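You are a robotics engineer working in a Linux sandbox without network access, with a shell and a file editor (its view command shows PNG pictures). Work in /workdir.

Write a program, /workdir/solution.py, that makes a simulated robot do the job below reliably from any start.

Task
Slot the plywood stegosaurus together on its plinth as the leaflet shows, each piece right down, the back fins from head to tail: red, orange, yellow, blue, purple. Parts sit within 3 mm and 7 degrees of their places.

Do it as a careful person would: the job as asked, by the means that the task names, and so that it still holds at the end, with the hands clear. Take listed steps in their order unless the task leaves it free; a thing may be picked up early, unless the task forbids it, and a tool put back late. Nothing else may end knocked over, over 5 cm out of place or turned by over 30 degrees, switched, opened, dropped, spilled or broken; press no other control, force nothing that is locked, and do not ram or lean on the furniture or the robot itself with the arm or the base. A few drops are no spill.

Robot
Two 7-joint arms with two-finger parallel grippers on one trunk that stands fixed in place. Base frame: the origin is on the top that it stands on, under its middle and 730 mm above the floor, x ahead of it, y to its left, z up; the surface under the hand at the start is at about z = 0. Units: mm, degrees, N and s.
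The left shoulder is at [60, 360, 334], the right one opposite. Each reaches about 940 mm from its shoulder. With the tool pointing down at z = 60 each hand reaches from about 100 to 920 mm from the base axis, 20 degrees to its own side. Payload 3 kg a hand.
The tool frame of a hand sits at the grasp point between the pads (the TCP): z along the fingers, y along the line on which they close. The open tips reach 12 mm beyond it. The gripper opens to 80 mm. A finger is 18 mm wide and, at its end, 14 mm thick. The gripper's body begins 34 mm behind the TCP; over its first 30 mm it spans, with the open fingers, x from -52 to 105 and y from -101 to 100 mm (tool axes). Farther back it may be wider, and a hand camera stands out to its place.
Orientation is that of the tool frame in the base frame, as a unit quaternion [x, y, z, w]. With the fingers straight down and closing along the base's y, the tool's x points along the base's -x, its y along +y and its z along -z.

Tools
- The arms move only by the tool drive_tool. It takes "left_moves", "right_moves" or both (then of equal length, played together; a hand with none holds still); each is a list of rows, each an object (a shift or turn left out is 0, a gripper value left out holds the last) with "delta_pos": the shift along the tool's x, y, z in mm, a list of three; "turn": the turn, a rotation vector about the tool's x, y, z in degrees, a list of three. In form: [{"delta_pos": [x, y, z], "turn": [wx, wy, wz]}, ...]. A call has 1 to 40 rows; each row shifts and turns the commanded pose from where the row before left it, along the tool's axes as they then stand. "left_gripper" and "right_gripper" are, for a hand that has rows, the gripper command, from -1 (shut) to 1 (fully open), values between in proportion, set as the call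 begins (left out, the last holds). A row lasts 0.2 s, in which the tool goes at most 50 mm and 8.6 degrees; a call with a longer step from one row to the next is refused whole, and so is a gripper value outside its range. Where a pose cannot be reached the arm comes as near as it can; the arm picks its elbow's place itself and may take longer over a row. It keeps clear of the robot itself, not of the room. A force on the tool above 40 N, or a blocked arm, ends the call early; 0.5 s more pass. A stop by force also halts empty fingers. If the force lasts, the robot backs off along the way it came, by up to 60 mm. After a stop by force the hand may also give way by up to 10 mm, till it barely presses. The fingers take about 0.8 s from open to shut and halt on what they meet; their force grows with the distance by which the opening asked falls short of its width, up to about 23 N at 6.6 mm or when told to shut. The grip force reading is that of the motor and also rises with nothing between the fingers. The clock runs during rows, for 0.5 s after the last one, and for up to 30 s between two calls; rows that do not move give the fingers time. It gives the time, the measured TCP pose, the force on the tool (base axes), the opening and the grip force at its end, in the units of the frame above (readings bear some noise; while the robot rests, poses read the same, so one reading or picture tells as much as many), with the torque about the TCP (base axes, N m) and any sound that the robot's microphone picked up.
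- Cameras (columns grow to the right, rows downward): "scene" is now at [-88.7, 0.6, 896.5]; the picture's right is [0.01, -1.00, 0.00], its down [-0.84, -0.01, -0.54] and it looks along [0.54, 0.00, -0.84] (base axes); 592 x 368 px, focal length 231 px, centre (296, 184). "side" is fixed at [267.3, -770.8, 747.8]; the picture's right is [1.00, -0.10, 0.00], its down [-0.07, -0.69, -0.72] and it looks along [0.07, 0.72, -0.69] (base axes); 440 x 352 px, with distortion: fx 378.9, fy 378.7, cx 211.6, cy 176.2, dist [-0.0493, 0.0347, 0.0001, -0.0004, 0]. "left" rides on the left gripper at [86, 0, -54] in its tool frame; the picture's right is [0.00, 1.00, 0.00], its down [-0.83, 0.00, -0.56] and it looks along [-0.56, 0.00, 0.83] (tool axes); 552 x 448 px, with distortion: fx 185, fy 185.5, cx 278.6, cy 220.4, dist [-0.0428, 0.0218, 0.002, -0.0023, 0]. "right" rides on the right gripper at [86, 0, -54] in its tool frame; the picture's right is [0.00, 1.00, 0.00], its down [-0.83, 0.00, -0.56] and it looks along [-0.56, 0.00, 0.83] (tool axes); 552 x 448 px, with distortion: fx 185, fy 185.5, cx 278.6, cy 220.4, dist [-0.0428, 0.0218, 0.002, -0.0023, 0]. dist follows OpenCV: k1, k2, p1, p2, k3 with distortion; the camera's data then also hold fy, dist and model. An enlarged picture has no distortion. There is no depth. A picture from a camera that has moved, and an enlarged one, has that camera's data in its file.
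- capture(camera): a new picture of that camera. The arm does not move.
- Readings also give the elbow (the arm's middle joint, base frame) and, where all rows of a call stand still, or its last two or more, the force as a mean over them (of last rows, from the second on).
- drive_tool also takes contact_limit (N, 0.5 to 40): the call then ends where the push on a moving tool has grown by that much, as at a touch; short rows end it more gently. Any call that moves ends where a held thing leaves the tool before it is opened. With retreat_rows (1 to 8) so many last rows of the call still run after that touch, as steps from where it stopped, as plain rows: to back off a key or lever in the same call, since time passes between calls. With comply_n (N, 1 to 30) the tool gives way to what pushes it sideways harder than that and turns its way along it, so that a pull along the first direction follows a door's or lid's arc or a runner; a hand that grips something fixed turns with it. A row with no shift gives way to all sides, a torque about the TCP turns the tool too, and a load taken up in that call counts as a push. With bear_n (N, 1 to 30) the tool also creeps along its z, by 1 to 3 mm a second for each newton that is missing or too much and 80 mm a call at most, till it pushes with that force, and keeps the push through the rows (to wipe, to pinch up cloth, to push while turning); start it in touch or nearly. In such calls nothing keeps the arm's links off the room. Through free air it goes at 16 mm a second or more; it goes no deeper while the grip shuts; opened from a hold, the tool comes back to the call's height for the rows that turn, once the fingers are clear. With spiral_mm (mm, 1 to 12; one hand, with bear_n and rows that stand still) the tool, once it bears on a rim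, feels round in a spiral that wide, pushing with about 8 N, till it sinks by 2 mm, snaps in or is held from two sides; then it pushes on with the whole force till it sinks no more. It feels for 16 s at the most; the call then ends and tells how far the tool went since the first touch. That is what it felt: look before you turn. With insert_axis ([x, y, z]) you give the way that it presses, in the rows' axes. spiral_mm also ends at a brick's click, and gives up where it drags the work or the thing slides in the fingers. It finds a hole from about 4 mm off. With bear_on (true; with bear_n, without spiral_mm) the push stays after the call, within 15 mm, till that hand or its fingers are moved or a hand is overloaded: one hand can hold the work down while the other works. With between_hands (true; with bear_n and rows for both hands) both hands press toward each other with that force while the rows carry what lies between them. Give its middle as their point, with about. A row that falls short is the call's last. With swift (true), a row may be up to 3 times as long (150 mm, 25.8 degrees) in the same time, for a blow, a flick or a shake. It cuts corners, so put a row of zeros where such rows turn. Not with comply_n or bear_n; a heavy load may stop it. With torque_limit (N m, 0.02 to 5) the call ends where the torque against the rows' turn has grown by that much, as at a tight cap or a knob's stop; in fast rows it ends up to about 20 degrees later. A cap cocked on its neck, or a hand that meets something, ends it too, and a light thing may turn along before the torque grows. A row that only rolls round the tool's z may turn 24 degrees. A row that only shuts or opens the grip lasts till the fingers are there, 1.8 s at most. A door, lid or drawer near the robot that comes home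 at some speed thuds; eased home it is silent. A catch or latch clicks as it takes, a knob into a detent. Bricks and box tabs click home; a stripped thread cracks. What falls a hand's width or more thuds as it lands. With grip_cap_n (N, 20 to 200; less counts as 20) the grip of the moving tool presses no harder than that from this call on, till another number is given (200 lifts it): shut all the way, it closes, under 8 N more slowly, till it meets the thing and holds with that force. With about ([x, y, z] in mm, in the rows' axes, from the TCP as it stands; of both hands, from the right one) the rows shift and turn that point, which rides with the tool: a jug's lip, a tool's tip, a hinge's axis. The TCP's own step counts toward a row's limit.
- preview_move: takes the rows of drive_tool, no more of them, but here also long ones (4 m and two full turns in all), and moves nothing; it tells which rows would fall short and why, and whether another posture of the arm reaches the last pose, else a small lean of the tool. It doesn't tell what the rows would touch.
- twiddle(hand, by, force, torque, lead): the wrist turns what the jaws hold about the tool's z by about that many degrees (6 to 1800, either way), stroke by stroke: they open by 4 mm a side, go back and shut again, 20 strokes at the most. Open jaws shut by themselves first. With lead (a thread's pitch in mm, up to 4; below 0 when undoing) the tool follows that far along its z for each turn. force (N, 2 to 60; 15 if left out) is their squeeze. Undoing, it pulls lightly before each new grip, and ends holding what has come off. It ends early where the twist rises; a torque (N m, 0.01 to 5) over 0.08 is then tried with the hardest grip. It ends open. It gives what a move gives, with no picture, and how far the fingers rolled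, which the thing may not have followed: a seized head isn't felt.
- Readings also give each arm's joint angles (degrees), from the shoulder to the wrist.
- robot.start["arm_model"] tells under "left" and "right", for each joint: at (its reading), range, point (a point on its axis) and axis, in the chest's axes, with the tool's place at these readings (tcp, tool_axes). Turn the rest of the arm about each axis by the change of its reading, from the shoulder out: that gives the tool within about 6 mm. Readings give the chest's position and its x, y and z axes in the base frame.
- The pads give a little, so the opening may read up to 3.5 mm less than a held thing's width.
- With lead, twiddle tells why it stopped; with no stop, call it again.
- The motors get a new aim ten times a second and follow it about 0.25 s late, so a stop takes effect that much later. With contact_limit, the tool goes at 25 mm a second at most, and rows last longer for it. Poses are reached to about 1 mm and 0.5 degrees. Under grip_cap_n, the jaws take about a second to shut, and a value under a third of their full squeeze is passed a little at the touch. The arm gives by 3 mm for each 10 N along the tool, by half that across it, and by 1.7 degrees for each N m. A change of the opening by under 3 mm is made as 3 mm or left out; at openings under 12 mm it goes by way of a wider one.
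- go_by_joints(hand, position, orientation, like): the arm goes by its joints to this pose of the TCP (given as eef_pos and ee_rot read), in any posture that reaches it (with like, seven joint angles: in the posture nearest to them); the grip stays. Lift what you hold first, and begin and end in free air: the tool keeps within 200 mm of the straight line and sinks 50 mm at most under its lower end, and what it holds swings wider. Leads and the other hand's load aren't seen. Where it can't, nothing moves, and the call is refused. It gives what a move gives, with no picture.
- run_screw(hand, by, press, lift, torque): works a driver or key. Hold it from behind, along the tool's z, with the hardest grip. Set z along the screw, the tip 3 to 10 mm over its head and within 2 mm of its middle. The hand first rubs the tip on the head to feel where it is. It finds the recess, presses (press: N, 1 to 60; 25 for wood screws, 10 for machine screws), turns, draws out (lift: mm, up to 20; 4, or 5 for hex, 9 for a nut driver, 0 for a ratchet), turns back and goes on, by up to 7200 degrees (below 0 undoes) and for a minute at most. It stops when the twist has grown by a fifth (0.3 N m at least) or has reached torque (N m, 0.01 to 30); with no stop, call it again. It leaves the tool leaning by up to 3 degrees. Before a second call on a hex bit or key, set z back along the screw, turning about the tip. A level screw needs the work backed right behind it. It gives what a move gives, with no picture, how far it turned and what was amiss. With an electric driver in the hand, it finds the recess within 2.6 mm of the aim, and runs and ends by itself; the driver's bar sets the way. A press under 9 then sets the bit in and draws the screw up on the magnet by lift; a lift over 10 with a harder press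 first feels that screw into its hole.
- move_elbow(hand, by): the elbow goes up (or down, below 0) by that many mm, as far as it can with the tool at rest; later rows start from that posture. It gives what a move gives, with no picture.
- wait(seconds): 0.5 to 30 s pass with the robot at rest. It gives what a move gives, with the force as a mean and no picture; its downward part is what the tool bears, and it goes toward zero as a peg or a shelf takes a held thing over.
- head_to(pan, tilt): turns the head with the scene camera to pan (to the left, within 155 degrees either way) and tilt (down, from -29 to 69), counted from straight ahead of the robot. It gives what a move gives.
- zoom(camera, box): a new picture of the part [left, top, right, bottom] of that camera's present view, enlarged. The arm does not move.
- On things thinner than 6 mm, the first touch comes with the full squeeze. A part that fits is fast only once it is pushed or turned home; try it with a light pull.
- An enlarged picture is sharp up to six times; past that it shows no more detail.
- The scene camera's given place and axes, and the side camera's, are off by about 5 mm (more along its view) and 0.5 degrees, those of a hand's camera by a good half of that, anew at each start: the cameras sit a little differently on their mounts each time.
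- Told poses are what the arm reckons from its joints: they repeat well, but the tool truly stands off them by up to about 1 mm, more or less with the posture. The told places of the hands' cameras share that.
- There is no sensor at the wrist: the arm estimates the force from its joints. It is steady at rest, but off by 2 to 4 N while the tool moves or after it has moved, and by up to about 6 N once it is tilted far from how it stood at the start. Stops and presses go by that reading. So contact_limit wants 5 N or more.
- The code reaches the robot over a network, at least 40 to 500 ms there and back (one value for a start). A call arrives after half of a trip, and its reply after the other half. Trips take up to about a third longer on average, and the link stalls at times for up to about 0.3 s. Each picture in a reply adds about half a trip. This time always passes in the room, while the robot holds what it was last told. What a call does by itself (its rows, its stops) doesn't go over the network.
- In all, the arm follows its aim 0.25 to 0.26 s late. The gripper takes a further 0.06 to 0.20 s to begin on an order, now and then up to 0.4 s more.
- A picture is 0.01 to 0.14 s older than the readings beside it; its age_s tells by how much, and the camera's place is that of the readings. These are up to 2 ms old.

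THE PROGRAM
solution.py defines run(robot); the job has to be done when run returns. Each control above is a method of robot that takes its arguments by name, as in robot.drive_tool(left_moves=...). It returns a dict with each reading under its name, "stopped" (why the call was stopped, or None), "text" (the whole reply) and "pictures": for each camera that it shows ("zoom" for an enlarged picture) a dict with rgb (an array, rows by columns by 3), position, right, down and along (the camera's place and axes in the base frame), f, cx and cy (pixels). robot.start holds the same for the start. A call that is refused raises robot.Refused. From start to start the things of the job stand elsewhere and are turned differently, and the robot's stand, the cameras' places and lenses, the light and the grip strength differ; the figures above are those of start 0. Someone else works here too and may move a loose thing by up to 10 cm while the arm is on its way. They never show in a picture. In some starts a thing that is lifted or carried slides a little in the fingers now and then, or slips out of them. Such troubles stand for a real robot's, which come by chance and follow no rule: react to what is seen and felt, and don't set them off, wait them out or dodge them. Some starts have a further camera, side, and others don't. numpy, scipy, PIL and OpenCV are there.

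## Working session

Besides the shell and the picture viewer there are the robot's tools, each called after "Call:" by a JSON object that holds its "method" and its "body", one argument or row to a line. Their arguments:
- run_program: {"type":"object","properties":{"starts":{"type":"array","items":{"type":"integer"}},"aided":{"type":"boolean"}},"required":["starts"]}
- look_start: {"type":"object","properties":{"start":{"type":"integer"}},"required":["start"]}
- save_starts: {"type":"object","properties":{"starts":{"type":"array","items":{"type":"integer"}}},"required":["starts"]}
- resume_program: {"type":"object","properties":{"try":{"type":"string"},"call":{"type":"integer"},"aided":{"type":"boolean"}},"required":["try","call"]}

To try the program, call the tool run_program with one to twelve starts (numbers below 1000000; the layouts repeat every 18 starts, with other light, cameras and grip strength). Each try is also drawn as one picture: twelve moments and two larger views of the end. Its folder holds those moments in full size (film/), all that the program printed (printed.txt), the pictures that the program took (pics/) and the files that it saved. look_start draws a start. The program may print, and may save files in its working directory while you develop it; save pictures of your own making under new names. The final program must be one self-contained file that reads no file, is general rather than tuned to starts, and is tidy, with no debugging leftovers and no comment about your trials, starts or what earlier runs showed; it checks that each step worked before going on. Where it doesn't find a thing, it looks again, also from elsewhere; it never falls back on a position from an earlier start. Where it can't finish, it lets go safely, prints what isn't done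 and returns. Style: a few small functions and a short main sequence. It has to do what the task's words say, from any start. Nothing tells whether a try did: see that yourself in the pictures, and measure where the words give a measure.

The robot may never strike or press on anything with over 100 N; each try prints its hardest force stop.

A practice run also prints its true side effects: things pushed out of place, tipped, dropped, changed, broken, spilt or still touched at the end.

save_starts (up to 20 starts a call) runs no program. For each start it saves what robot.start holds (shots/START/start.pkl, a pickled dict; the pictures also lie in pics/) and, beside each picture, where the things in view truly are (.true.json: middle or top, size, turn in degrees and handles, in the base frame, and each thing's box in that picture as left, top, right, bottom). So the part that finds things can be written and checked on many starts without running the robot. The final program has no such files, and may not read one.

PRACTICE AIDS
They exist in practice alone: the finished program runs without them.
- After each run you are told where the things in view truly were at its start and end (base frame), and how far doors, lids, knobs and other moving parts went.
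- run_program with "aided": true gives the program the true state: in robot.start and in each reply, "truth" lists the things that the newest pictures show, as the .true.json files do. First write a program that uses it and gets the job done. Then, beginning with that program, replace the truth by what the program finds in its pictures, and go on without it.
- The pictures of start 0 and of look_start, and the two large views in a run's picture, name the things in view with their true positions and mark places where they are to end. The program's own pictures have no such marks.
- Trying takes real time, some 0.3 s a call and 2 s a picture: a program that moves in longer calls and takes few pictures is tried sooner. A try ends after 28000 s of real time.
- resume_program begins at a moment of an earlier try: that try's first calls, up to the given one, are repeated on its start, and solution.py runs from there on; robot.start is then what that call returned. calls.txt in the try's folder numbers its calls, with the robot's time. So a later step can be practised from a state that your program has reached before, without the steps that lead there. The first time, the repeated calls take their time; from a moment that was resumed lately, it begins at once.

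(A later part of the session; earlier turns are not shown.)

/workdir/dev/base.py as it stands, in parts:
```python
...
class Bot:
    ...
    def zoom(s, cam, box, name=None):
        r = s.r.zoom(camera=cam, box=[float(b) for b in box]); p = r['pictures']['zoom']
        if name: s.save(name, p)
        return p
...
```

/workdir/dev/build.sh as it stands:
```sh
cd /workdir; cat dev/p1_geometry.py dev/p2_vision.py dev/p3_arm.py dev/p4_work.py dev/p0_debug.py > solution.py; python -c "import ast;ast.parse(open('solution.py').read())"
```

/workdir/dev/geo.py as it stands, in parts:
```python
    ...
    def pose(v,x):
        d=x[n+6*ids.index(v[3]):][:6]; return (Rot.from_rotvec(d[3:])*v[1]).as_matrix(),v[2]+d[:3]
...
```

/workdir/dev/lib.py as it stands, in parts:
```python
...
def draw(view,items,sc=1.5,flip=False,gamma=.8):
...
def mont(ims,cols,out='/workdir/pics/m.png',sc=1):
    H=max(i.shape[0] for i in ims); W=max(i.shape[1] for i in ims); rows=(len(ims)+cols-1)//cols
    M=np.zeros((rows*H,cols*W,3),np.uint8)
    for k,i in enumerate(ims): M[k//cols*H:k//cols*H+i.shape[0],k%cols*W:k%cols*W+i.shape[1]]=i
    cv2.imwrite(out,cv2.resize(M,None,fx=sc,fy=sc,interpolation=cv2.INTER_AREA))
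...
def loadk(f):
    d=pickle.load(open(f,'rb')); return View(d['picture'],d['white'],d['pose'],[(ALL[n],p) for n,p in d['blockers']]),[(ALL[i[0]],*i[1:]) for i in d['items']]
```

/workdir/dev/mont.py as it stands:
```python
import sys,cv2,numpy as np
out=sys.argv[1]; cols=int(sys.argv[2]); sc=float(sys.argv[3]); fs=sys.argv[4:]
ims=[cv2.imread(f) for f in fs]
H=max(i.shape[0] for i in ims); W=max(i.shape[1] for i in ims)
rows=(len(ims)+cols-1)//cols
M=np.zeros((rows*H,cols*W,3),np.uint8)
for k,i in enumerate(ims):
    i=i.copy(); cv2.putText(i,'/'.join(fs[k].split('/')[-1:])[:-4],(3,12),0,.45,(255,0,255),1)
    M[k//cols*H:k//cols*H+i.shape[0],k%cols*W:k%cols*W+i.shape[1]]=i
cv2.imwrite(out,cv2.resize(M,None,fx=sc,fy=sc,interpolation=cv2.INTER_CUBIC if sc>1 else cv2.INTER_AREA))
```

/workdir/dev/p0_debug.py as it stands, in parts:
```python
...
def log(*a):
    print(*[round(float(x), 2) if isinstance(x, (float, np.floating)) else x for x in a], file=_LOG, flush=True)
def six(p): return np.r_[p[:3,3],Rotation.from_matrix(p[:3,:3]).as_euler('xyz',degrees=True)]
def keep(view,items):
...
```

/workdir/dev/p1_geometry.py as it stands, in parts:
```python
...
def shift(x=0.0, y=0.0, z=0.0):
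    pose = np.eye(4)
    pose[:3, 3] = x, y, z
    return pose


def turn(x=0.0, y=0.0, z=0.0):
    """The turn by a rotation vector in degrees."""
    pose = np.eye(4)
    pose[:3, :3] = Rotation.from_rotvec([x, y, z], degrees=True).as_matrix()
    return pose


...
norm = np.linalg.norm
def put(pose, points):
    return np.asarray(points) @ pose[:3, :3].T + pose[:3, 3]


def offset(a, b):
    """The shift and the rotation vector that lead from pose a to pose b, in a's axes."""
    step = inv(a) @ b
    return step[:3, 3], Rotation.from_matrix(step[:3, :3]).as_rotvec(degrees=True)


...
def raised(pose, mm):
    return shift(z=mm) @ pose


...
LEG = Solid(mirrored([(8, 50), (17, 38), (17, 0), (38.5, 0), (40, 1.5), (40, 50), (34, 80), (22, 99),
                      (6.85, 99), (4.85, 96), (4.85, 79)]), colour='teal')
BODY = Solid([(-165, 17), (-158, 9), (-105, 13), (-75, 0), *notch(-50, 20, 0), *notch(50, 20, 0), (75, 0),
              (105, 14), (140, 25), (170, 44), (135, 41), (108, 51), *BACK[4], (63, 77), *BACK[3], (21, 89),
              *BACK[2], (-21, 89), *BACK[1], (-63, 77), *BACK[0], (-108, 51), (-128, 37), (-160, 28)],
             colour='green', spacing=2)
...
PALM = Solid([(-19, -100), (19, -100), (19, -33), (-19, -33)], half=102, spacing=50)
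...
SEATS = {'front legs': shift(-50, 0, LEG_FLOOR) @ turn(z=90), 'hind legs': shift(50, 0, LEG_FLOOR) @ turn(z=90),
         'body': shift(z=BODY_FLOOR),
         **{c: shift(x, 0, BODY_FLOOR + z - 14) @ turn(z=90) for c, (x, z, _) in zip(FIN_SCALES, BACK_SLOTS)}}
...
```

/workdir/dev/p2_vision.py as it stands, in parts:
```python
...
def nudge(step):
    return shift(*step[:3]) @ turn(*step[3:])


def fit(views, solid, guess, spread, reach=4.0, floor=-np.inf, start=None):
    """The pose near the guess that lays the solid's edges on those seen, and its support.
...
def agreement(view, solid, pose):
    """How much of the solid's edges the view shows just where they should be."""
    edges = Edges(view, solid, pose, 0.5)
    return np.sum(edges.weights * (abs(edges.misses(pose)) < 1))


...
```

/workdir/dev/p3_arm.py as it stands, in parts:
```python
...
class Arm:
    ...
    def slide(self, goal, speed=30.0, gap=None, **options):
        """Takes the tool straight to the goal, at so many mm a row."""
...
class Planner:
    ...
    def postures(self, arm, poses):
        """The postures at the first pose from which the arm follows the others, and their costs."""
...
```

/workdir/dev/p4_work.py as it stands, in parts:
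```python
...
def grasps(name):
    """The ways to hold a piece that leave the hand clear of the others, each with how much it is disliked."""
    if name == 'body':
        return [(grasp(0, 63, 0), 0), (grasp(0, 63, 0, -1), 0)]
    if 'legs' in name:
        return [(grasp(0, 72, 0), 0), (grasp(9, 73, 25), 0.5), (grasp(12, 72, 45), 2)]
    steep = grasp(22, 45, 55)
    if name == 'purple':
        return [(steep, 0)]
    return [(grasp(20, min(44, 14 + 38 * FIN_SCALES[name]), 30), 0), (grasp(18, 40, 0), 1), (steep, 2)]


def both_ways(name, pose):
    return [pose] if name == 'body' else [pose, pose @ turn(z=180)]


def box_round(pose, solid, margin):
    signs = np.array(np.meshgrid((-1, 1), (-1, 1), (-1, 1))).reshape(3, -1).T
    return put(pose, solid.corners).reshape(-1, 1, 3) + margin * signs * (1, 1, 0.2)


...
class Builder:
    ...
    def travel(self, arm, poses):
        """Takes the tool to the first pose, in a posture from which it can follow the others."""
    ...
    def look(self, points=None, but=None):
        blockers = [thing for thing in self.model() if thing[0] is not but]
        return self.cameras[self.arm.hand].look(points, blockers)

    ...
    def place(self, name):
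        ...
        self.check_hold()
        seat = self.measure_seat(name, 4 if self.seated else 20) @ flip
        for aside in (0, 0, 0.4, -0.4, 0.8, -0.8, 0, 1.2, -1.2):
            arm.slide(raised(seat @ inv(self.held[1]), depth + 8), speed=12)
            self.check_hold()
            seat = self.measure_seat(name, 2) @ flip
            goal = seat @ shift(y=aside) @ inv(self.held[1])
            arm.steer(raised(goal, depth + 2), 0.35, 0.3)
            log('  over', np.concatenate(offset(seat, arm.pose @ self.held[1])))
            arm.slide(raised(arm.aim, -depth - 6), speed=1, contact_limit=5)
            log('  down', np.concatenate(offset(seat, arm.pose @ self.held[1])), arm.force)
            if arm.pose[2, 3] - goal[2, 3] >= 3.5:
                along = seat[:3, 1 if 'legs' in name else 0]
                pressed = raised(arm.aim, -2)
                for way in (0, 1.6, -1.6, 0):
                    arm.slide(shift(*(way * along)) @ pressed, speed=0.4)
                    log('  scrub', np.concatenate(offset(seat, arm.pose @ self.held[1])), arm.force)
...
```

View /workdir/pics/m.png

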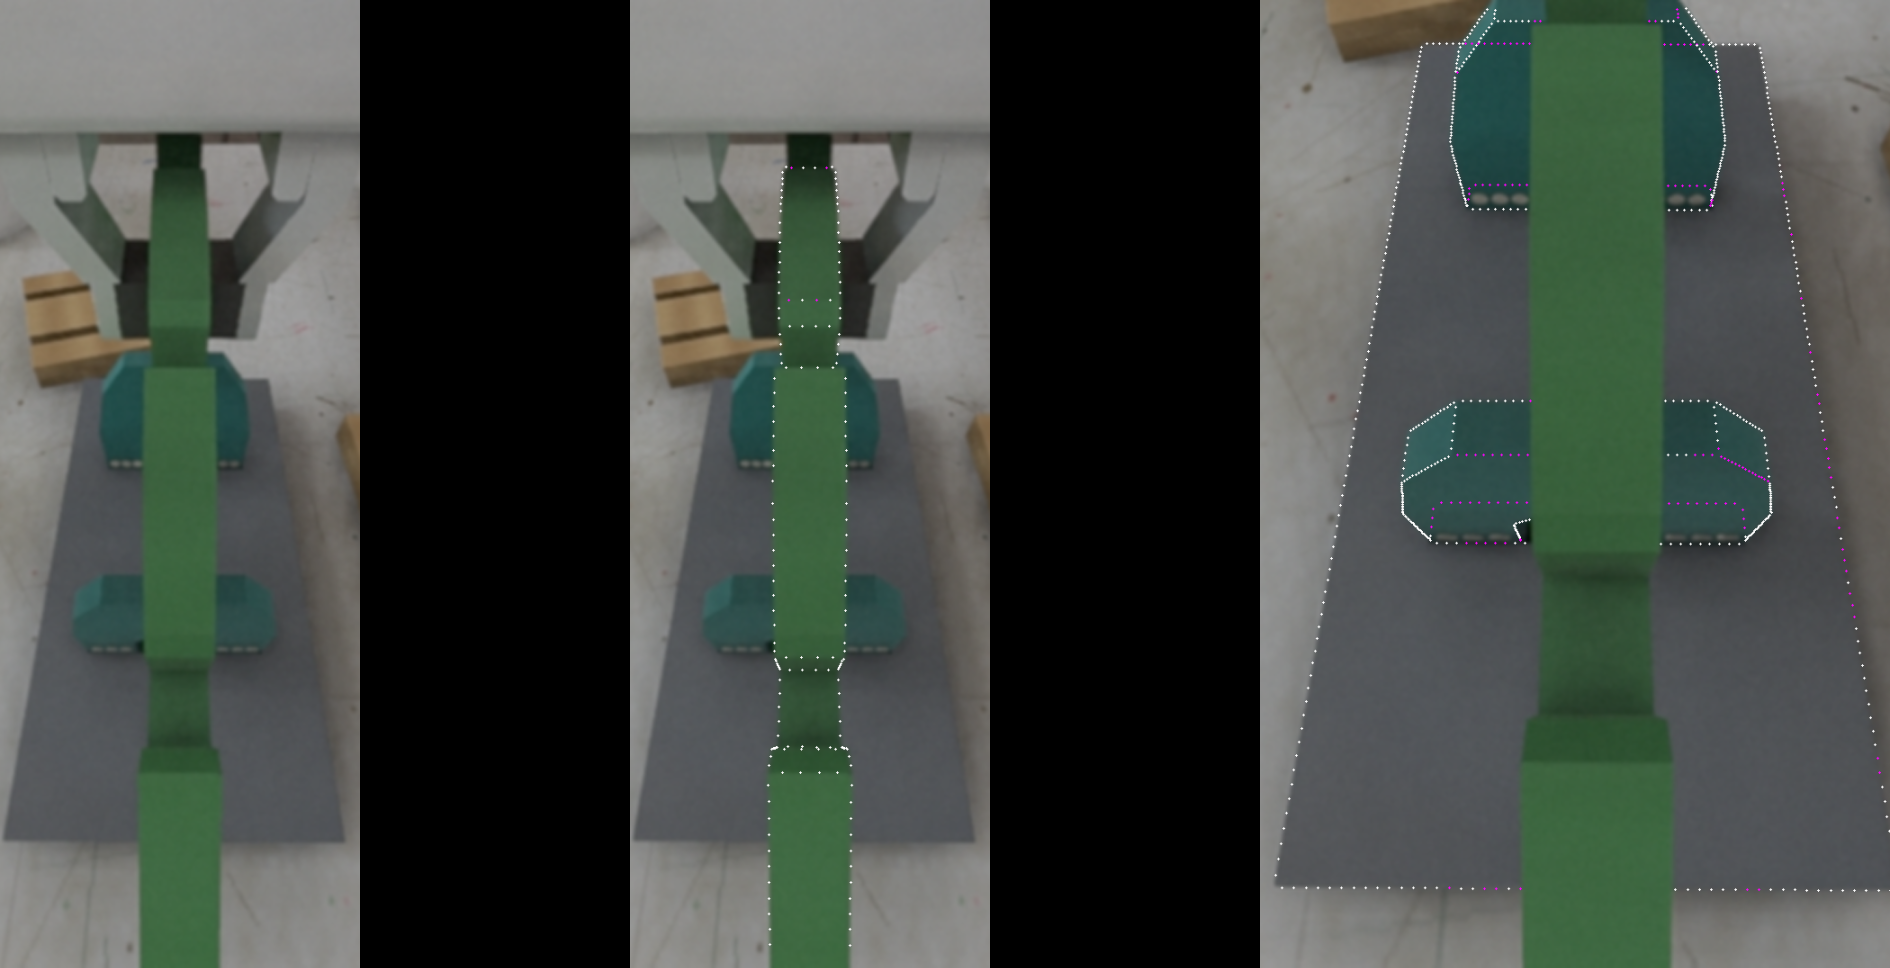

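```bash
cd /workdir && tail -22 runs/012_start1/calls.txt | head -14; python - <<'EOF'
s=open('dev/p4_work.py').read()
s=s.replace('''            log('  over', np''','''            if name == 'body':
                other = self.arms['left' if arm.hand == 'right' else 'right']
                eye, at = np.array([150, 130 * other.side + self.plinth[1,3], 120.]), self.plinth[:3, 3] + (0, 20 * other.side, 100)
                z = (at - eye) / norm(at - eye); x = np.cross(z, (0, 0, 1)); x /= norm(x); x = -x
                cam = np.eye(4); cam[:3, :3] = np.c_[x, np.cross(z, x), z]; cam[:3, 3] = eye
                eye, at = np.array([self.plinth[0,3]-70, 260 * other.side + self.plinth[1,3], 200.]), self.plinth[:3, 3] + (0, 0, 100)
                cam = shift(170, self.plinth[1,3] + 230 * other.side, 150) @ turn(z=-60 * other.side) @ turn(y=110)
                self.travel(other, [cam])
                for k in range(44):
                    arm.slide(raised(arm.aim, -1)); 
                    log('  step', np.concatenate(offset(seat, arm.pose @ self.held[1])), arm.force)
                    if k in (10, 17, 19, 21, 23, 25) or arm.force[2] > 9:
                        v = self.cameras[other.hand].look(put(self.plinth, [(x, 0, z) for x in (-70, 70) for z in (75, 135)]))
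                        keep(v, [])
                        self.robot.zoom(camera='scene', box=[250, 150, 350, 220])
                    if arm.force[2] > 9: break
                raise SystemExit
            log('  over', np''')
open('dev/p4_exp.py','w').write(s)
EOF
cat dev/p1_geometry.py dev/p2_vision.py dev/p3_arm.py dev/p4_exp.py dev/p0_debug.py > solution.py
```

```text
118 151.6 s zoom
119 152.8 s drive_tool
120 153.0 s zoom
121 153.9 s zoom
122 154.9 s drive_tool
123 155.8 s drive_tool
124 156.8 s drive_tool
125 157.6 s drive_tool
126 158.5 s drive_tool
127 163.6 s drive_tool
128 165.3 s drive_tool
129 166.8 s drive_tool
130 169.0 s drive_tool
131 170.8 s drive_tool
```

Call:
{"method": "run_program", "body": {
  "starts": [1],
  "aided": true
}}

```text
start 1: the program ran to its end; ended at 102 s after 80 calls; force stops 0; side effects: none; picture: runs/013_start1/film.png
truly, at the start (base frame, mm): leg piece middle [209.0, 182.0, 62.0], turned 16.0 degrees; leg piece middle [224.0, 128.0, 62.0], turned 16.0 degrees; stegosaurus body middle [436.0, -38.0, 57.0], turned -87.0 degrees; red back fin middle [347.0, -336.0, 38.0], turned -26.0 degrees; orange back fin middle [288.0, -455.0, 42.0], turned -26.0 degrees; yellow back fin middle [327.0, -376.0, 46.0], turned -26.0 degrees; blue back fin middle [366.0, -297.0, 44.0], turned -26.0 degrees; purple back fin middle [308.0, -415.0, 40.0], turned -26.0 degrees; body rack middle [436.0, -35.0, 12.0], turned 3.0 degrees; stegosaurus leaflet middle [607.0, 206.0, 133.0], turned -90.0 degrees; fin rack middle [327.0, -376.0, 12.0], turned -116.0 degrees; slate plinth middle [290.0, -50.0, 15.0], turned -90.0 degrees
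truly, at the end (base frame, mm): leg piece middle [296.0, -102.0, 71.0], turned 0.0 degrees; leg piece middle [290.0, 0.0, 66.0], turned 0.0 degrees; stegosaurus body middle [436.0, -38.0, 57.0], turned -87.0 degrees; red back fin middle [347.0, -336.0, 38.0], turned -26.0 degrees; orange back fin middle [288.0, -455.0, 42.0], turned -26.0 degrees; yellow back fin middle [327.0, -376.0, 46.0], turned -26.0 degrees; blue back fin middle [366.0, -297.0, 44.0], turned -26.0 degrees; purple back fin middle [308.0, -415.0, 40.0], turned -26.0 degrees; letter p type block middle [340.0, -830.0, 12.0], turned -90.0 degrees; letter o type block middle [240.0, -830.0, 12.0], turned -90.0 degrees; fin rack middle [327.0, -376.0, 12.0], turned -116.0 degrees; star type block middle [140.0, -830.0, 12.0], turned -90.0 degrees; letter d type block middle [340.0, -905.0, 12.0], turned -90.0 degrees; star type block middle [240.0, -905.0, 12.0], turned -90.0 degrees
hind legs it is not in the fingers
```

```bash
cd /workdir && tail -22 runs/013_start1/log.txt | cut -c1-130; tail -18 runs/013_start1/calls.txt
```

```text
  hold [-0.63 -0.02 -0.14 -0.02  0.37  0.02] 1.0 96.07 9.0
      (k7)
  seat [288.7  -50.39  -0.42  -0.51   0.05 -90.12] 0.97
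      (k8)
  in [-1.21  0.21  0.61  0.1   0.28 -0.03]
  seated [-1.59  0.25  0.98 -0.1  -0.19 -0.09] 0.98
      (k9)
choose hind legs 0.0 right [212.98 180.83  11.94   0.     0.37  16.4 ] [  0.   0.  72. 180.   0. 180.]
travel right [224.72 142.58 203.94] cost 0.0 route 0.0 [ 36.72   8.6   35.23 130.19  -6.79  43.18  60.23]
  seen teal [206.78 181.31  11.91  -0.14   0.61  15.77] 0.99
  close [207.26 181.66  12.    -0.02   0.54  15.74] 1.0 [ 0.55  0.21  0.1   0.12 -0.07 -0.03]
      (k10)
  gripped 9.0 [ 0.7 -1.6  0.1] [ 0.39 -0.27  0.   -0.01  0.27 -0.01]
  hold [ 0.85 -0.04  0.45 -0.06 -0.41 -0.06] 1.0 114.08 9.0
      (k11)
travel right [ 289.04 -100.5   216.18] cost 0.0 route 0.0 [ -8.98 -46.07  61.8  159.34  48.77  58.93  12.39]
  hold [-0.2  -0.03 -0.07 -0.    0.14 -0.04] 0.98 93.52 9.0
      (k12)
  seat [287.96 -49.62  -0.13  -0.46   0.01 -90.14] 0.64
      (k13)
TROUBLE hind legs it is not in the fingers
travel right [ 330. -620.  340.] cost 0.0 route 0.0 [ -7.91 -37.06 -32.38 147.25 -20.58  66.69 -26.31]
63 82.2 s drive_tool
64 84.3 s drive_tool
65 84.5 s zoom
66 87.0 s go_by_joints
67 88.4 s go_by_joints
68 89.9 s go_by_joints
69 90.8 s drive_tool
70 91.0 s zoom
71 91.6 s zoom
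72 92.9 s drive_tool
73 94.0 s drive_tool
74 94.2 s zoom
75 94.4 s zoom
76 96.1 s drive_tool
77 98.0 s go_by_joints
78 99.7 s go_by_joints
79 101.3 s go_by_joints
80 102.2 s drive_tool
```

Call:
{"method": "run_program", "body": {
  "starts": [1],
  "aided": true
}}

```text
start 1: the program ran to its end; ended at 165 s after 132 calls; force stops 0; side effects: none; picture: runs/014_start1/film.png
truly, at the start (base frame, mm): leg piece middle [209.0, 182.0, 62.0], turned 16.0 degrees; leg piece middle [224.0, 128.0, 62.0], turned 16.0 degrees; stegosaurus body middle [436.0, -38.0, 57.0], turned -87.0 degrees; red back fin middle [347.0, -336.0, 38.0], turned -26.0 degrees; orange back fin middle [288.0, -455.0, 42.0], turned -26.0 degrees; yellow back fin middle [327.0, -376.0, 46.0], turned -26.0 degrees; blue back fin middle [366.0, -297.0, 44.0], turned -26.0 degrees; purple back fin middle [308.0, -415.0, 40.0], turned -26.0 degrees; body rack middle [436.0, -35.0, 12.0], turned 3.0 degrees; stegosaurus leaflet middle [607.0, 206.0, 133.0], turned -90.0 degrees; fin rack middle [327.0, -376.0, 12.0], turned -116.0 degrees; slate plinth middle [290.0, -50.0, 15.0], turned -90.0 degrees
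truly, at the end (base frame, mm): leg piece middle [290.0, -100.0, 66.0], turned 0.0 degrees; leg piece middle [290.0, 0.0, 66.0], turned 0.0 degrees; stegosaurus body middle [290.0, -53.0, 120.0], turned -90.0 degrees; red back fin middle [347.0, -336.0, 38.0], turned -26.0 degrees; orange back fin middle [288.0, -455.0, 42.0], turned -26.0 degrees; yellow back fin middle [327.0, -376.0, 46.0], turned -26.0 degrees; blue back fin middle [366.0, -297.0, 44.0], turned -26.0 degrees; purple back fin middle [308.0, -415.0, 40.0], turned -26.0 degrees; letter p type block middle [340.0, -830.0, 12.0], turned -90.0 degrees; letter o type block middle [240.0, -830.0, 12.0], turned -90.0 degrees; fin rack middle [327.0, -376.0, 12.0], turned -116.0 degrees; star type block middle [140.0, -830.0, 12.0], turned -90.0 degrees; letter d type block middle [340.0, -905.0, 12.0], turned -90.0 degrees; star type block middle [240.0, -905.0, 12.0], turned -90.0 degrees
body the left arm does not reach
```

```bash
cd /workdir && python - <<'EOF'
s=open('dev/p4_exp.py').read()
s=s.replace('''                self.travel(other, [cam])
''','''                cams = [shift(x, self.plinth[1,3] + y * other.side, z) @ turn(z=a * other.side) @ turn(y=b) for x in (170, 200) for y in (200, 240) for z in (110, 150) for a in (-60, -45, -30) for b in (130, 150, 160)]
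                cams = [shift(*c[:3,3]) @ turn(z=a * other.side) @ turn(y=b) @ turn(z=g) for c in cams[::9] for a in (-60, -45) for b in (130, 150) for g in (0,)]
                cam = min(cams, key=lambda c: self.planner.postures(other, [c])[1].min(initial=999))
                log('cam', six(cam), self.planner.postures(other, [cam])[1].min(initial=999))
                self.travel(other, [cam])
''')
open('dev/p4_exp.py','w').write(s)
EOF
cat dev/p1_geometry.py dev/p2_vision.py dev/p3_arm.py dev/p4_exp.py dev/p0_debug.py > solution.py
```

```text
(no output)
```

Call:
{"method": "run_program", "body": {
  "starts": [1],
  "aided": true
}}

```text
start 1: the program ran to its end; ended at 222 s after 199 calls; force stops 0; side effects: stego body is still touched; picture: runs/015_start1/film.png
truly, at the start (base frame, mm): leg piece middle [209.0, 182.0, 62.0], turned 16.0 degrees; leg piece middle [224.0, 128.0, 62.0], turned 16.0 degrees; stegosaurus body middle [436.0, -38.0, 57.0], turned -87.0 degrees; red back fin middle [347.0, -336.0, 38.0], turned -26.0 degrees; orange back fin middle [288.0, -455.0, 42.0], turned -26.0 degrees; yellow back fin middle [327.0, -376.0, 46.0], turned -26.0 degrees; blue back fin middle [366.0, -297.0, 44.0], turned -26.0 degrees; purple back fin middle [308.0, -415.0, 40.0], turned -26.0 degrees; body rack middle [436.0, -35.0, 12.0], turned 3.0 degrees; stegosaurus leaflet middle [607.0, 206.0, 133.0], turned -90.0 degrees; fin rack middle [327.0, -376.0, 12.0], turned -116.0 degrees; slate plinth middle [290.0, -50.0, 15.0], turned -90.0 degrees
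truly, at the end (base frame, mm): leg piece middle [291.0, -99.0, 66.0], turned 0.0 degrees; leg piece middle [291.0, 1.0, 66.0], turned 0.0 degrees; stegosaurus body middle [291.0, -51.0, 120.0], turned -90.0 degrees; red back fin middle [347.0, -336.0, 38.0], turned -26.0 degrees; orange back fin middle [288.0, -455.0, 42.0], turned -26.0 degrees; yellow back fin middle [327.0, -376.0, 46.0], turned -26.0 degrees; blue back fin middle [366.0, -297.0, 44.0], turned -26.0 degrees; purple back fin middle [308.0, -415.0, 40.0], turned -26.0 degrees; slate plinth middle [290.0, -50.0, 15.0], turned -90.0 degrees; leg rack middle [216.0, 155.0, 12.0], turned -74.0 degrees; body rack middle [438.0, -35.0, 12.0], turned 4.0 degrees; fin rack middle [327.0, -376.0, 12.0], turned -116.0 degrees; stegosaurus leaflet middle [607.0, 206.0, 133.0], turned -90.0 degrees
```

```bash
cd /workdir && grep -A100 'choose body' runs/015_start1/log.txt | cut -c1-110 | grep -v '(k' | awk '!/step/ || (++n>15 && n<28) || n>39'; python dev/mont.py pics/m.png 3 1 $(ls runs/015_start1/k*.jpg | tail -7 | head -6)
```

```text
choose body 4.31 right [442.33 -31.68  10.63   0.4    0.76 -85.54] [  0.   0.  63. 180.   0.   0.]
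travel right [372.16 -37.98 193.13] cost 4.31 route 0.0 [ -9.84  -7.26  56.58 146.74  10.61  36.94 -56.36]
travel right [ 380. -430.  290.] cost 0.0 route 0.0 [-53.64 -27.12  41.18 143.77   9.47  81.78 -22.84]
travel right [ 420. -150.  290.] cost 0.0 route 0.0 [-50.68 -20.92  71.44 128.65  26.2   85.16   6.73]
  seen green [434.35 -34.87  12.06  -0.4    0.12 -86.57] 0.93
choose body 3.21 right [434.35 -34.87  12.06  -0.4    0.12 -86.57] [  0.   0.  63. 180.   0.   0.]
travel right [364.92 -39.17 195.54] cost 3.21 route 0.0 [-21.84 -13.36  69.75 146.53  20.23  40.17 -61.81]
  seen green [437.54 -35.7   12.02   0.02  -0.4  -86.6 ] 0.97
  close [437.21 -34.91  12.04   0.01  -0.32 -86.6 ] 1.0 [-0.8  -0.28  0.03 -0.01  0.08 -0.  ]
  gripped 9.0 [0.3 0.4 1.1] [ 0.44  0.11  0.15 -0.09 -0.08 -0.08]
  hold [ 0.75  0.03  0.44  0.04 -0.11 -0.08] 1.0 124.31 9.0
travel right [290.28 -49.35 207.84] cost 0.0 route 0.0 [  7.37 -23.01  48.88 155.64  26.26  43.21 -55.97]
  hold [ 0.06  0.01  0.06  0.01 -0.02  0.  ] 1.0 104.01 9.0
  seat [291.47 -50.52  -0.28   0.09  -0.44 -90.1 ] 0.72
  hold [ 0.01 -0.04 -0.06 -0.01 -0.03  0.01] 1.0 110.02 9.0
  seat [291.46 -50.18  -0.3   -0.13  -0.4  -90.09] 0.68
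cam [200.   149.82 150.   180.    30.   135.  ] 19.94
travel left [200.   149.82 150.  ] cost 19.94 route 0.0 [  41.46  -24.13   10.34  172.36 -156.66   -1.73 -196.
  step [ 0.1  -0.37 25.54  0.1   0.    0.34] [ 1.4 -0.6 -2.4]
  step [-0.   -0.37 24.84  0.1   0.    0.34] [ 0.8 -0.3 -0.9]
  step [-0.41 -0.27 23.25  0.1   0.    0.34] [-0.5 -1.1 -1.5]
  step [-0.41 -0.27 22.95  0.1   0.    0.34] [-0.5 -0.9 -1.5]
  step [-0.12 -0.56 21.75  0.1   0.    0.34] [ 1.5 -0.8 -1.9]
  step [-0.03 -0.46 20.34  0.1   0.    0.34] [ 0.9  0.2 -0.7]
  step [-0.03 -0.46 20.14  0.1   0.    0.34] [0.8 0.6 0.2]
  step [ 0.25 -0.14 18.75  0.02 -0.08  0.34] [ 0.3 -1.3  0.5]
  step [ 0.25  0.05 17.64  0.1   0.    0.34] [ 0.6 -1.6 -0.6]
  step [ 0.15 -0.05 17.34  0.1   0.    0.34] [ 0.6 -1.5 -0.6]
  step [ 0.44 -0.05 15.64  0.1   0.    0.34] [ 0.3 -0.2 -0.5]
  step [ 0.53 -0.15 15.34  0.1   0.    0.34] [ 0.1 -0.2 -0.3]
  step [ 0.24 -0.22  2.34  0.1   0.    0.34] [ 1.3 -0.6 -1. ]
  step [ 0.42 -0.4   1.04  0.02 -0.08  0.34] [-2.3 -0.6 -1.7]
  step [ 0.32 -0.7   0.84  0.02 -0.08  0.34] [-3.2 -0.5  2.5]
  step [ 0.21 -0.57  0.85 -0.23 -0.16  0.34] [-5.8 -1.9  7.8]
  step [ 0.11 -0.69  0.85 -0.07 -0.16  0.34] [-4.3 -3.2 10.5]
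```

View /workdir/pics/m.png

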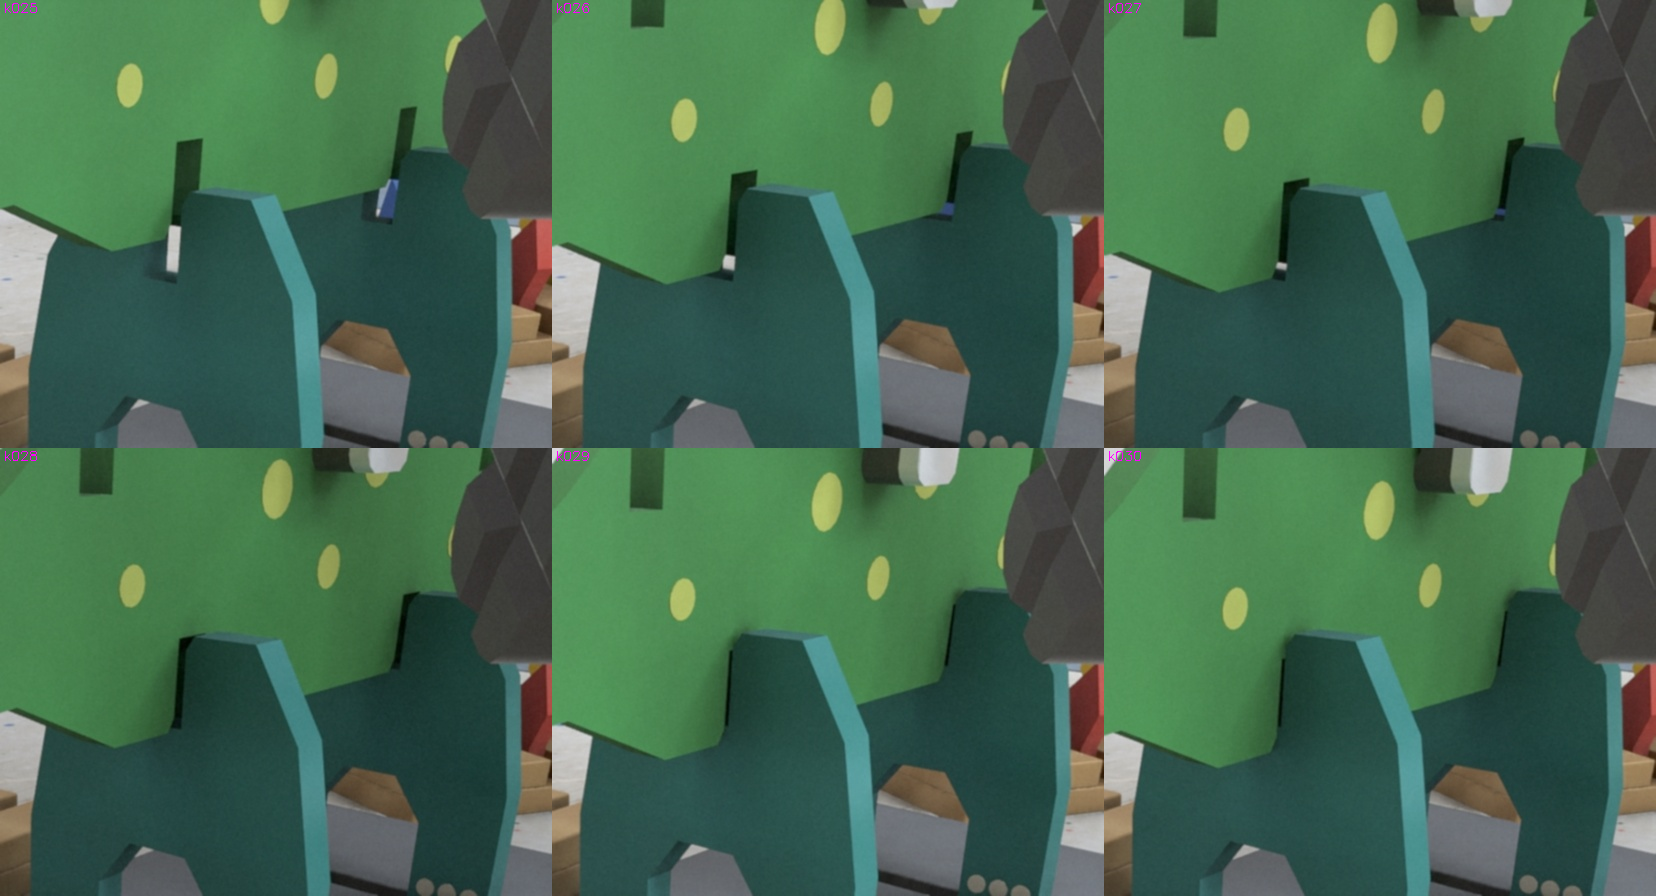

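```bash
cd /workdir && cat > dev/t_mouth.py <<'EOF'
exec(open('/workdir/dev/lib.py').read())
P=shift(290,-50)@turn(z=-90)
ims=[]
for k,h in ((24,30),(25,30),(27,21)):
    try: v,it=loadk(f'runs/015_start1/k{k:03d}.pkl')
    except Exception as e: print(e); continue
    if it: continue
    legs=[]
    for n in ('front legs','hind legs'):
        q,s=fit([v],LEG,P@SEATS[n],(3,3,3,1,1,1),4,31); print(k,n,np.concatenate(offset(P@SEATS[n],q)),s); legs.append((LEG,q))
    v.blockers+=legs
    g=raised(P@SEATS['body'],h)
    q,s=fit([v],BODY,g,(3,1,3,.3,.5,.3),4); print('body',np.concatenate(offset(g,q)),s)
    ims+= [draw(v,[],3,True,.5),draw(v,[(BODY,q)],3,True,.5)]
mont([i[300:1000,300:1400] for i in ims],2,sc=.9)
EOF
python dev/t_mouth.py
```

```text
25 front legs [-2.02  0.23  1.02 -0.56 -0.13 -0.17] 0.649612770632219
25 hind legs [-1.28 -0.29  0.64 -0.59 -0.12 -0.26] 0.5070609778656858
body [-0.49  0.43  0.66  0.07  0.    0.15] 0.8811929636660575
27 front legs [-2.1   0.29  1.06 -0.71 -0.15 -0.17] 0.6146754412317532
27 hind legs [-1.31 -0.26  0.61 -0.69 -0.12 -0.19] 0.47308499254834924
body [-1.09 -0.17  0.74  0.04  0.03  0.2 ] 0.9358799491628497
```

View /workdir/pics/m.png

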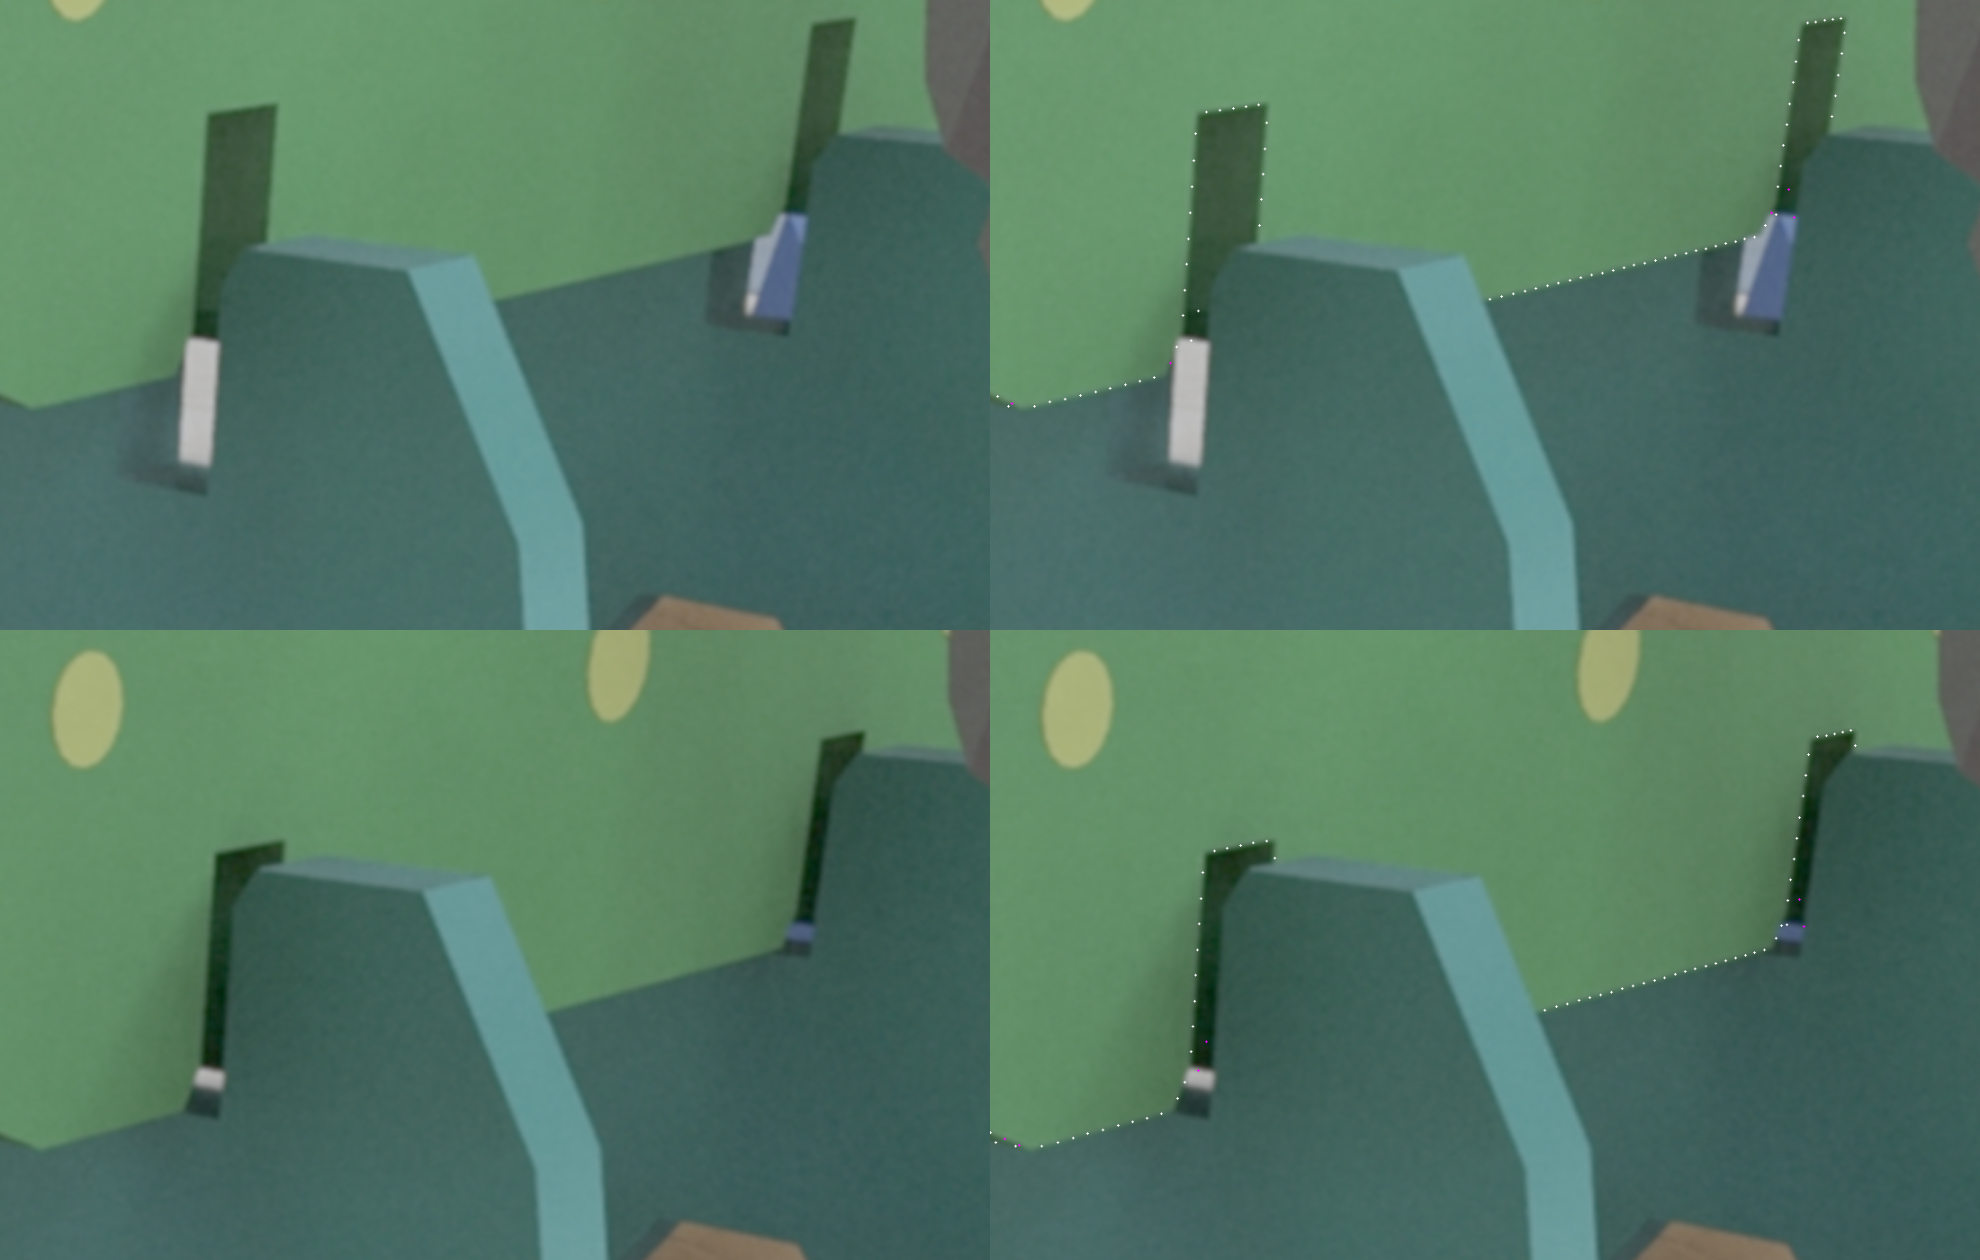

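```bash
cd /workdir && grep -A24 'choose body' runs/012_start3/log.txt | cut -c1-110 | tail -21; cat > dev/t_hold2.py <<'EOF'
exec(open('/workdir/dev/lib.py').read())
IN_HAND = (10, 0.5, 10, 0.5, 10, 0.5)
ims=[]
for f in sys.argv[1:]:
    view,items=loadk(f); solid,pose=items[0][:2]
    palm=[p for s,p in view.blockers if s is PALM][0]
    res={}
    for x in (-3,-1.5,0,1.5,3):
      for z in (-1.5,0,1.5):
       for a in (-1.5,0,1.5):
        p,s=fit([view],solid,pose@nudge([x,0,z,0,a,0]),IN_HAND,2)
        o=np.concatenate(offset(pose,p)); res[tuple((o[[0,2,4]]*2).round()/2)]=(round(s,2),round(agreement(view,solid,p),1))
    print(f[-8:],[(np.array(k).tolist(),float(v[1])) for k,v in sorted(res.items(),key=lambda kv:-kv[1][1])[:5]])
    ims+=[draw(view,[],2.4,True)[:,500:820],draw(view,[(solid,pose)],2.4,True)[:,500:820]]
mont(ims,len(ims),sc=.9)
EOF
python dev/t_hold2.py runs/012_start3/k0{22,25,27}.pkl
```

```text
      (k21)
  gripped 9.0 [-0.4 -0.3  1.7] [-0.25  0.12 -0.12  0.07  0.04 -0.18]
  hold [ 1.26  0.01 -0.06 -0.   -0.06 -0.11] 1.0 118.71 9.0
      (k22)
travel right [240.05 -98.88 208.81] cost 0.69 route 0.03 [ -58.02   76.9   108.76  161.96  -68.39   83.49 -165
  hold [-0.18 -0.05 -0.04 -0.03  0.13 -0.  ] 0.99 97.78 9.0
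      (k23)
  seat [239.67 -99.32  -0.38  -0.03  -0.11 -90.16] 0.76
      (k24)
  hold [ 0.16  0.15  0.11  0.07 -0.12  0.04] 1.0 104.49 9.0
      (k25)
  seat [239.54 -99.2   -0.28  -0.06  -0.1  -90.17] 0.79
      (k26)
  over [-0.02  0.34 41.81  0.02 -0.37 -0.06]
  down [-0.26  0.38  0.71  0.02 -0.21 -0.06] [-1.3  0.  -1.1]
  hold [-0.18  0.04 -0.02  0.    0.1   0.01] 1.0 100.59 9.0
      (k27)
  seat [239.6  -99.56  -0.47   0.08  -0.15 -90.2 ] 0.87
      (k28)
  in [-2.    0.59  0.74 -0.15 -0.05 -0.12]
  seated [ 0.25  0.21  0.33  0.03 -0.09 -0.14] 1.0
k022.pkl [([-0.0, -0.0, 0.0], 118.7), ([1.0, 0.0, 1.0], 101.3), ([1.0, 0.0, 0.5], 99.9), ([-1.0, -0.0, -1.0], 99.4), ([-2.5, -1.0, -1.0], 93.2)]
k025.pkl [([-0.5, -0.5, 0.5], 105.5), ([-0.0, -0.0, 0.0], 104.4), ([-1.0, -0.5, -0.5], 90.6), ([-1.0, -0.0, -1.0], 89.1), ([0.0, -1.0, 1.0], 89.0)]
k027.pkl [([0.0, 0.0, -0.0], 100.5), ([-1.0, -0.5, -0.0], 86.6), ([1.0, 0.0, 1.0], 83.3), ([1.0, 0.0, 0.5], 83.3), ([-1.0, -0.0, -1.0], 82.7)]
```

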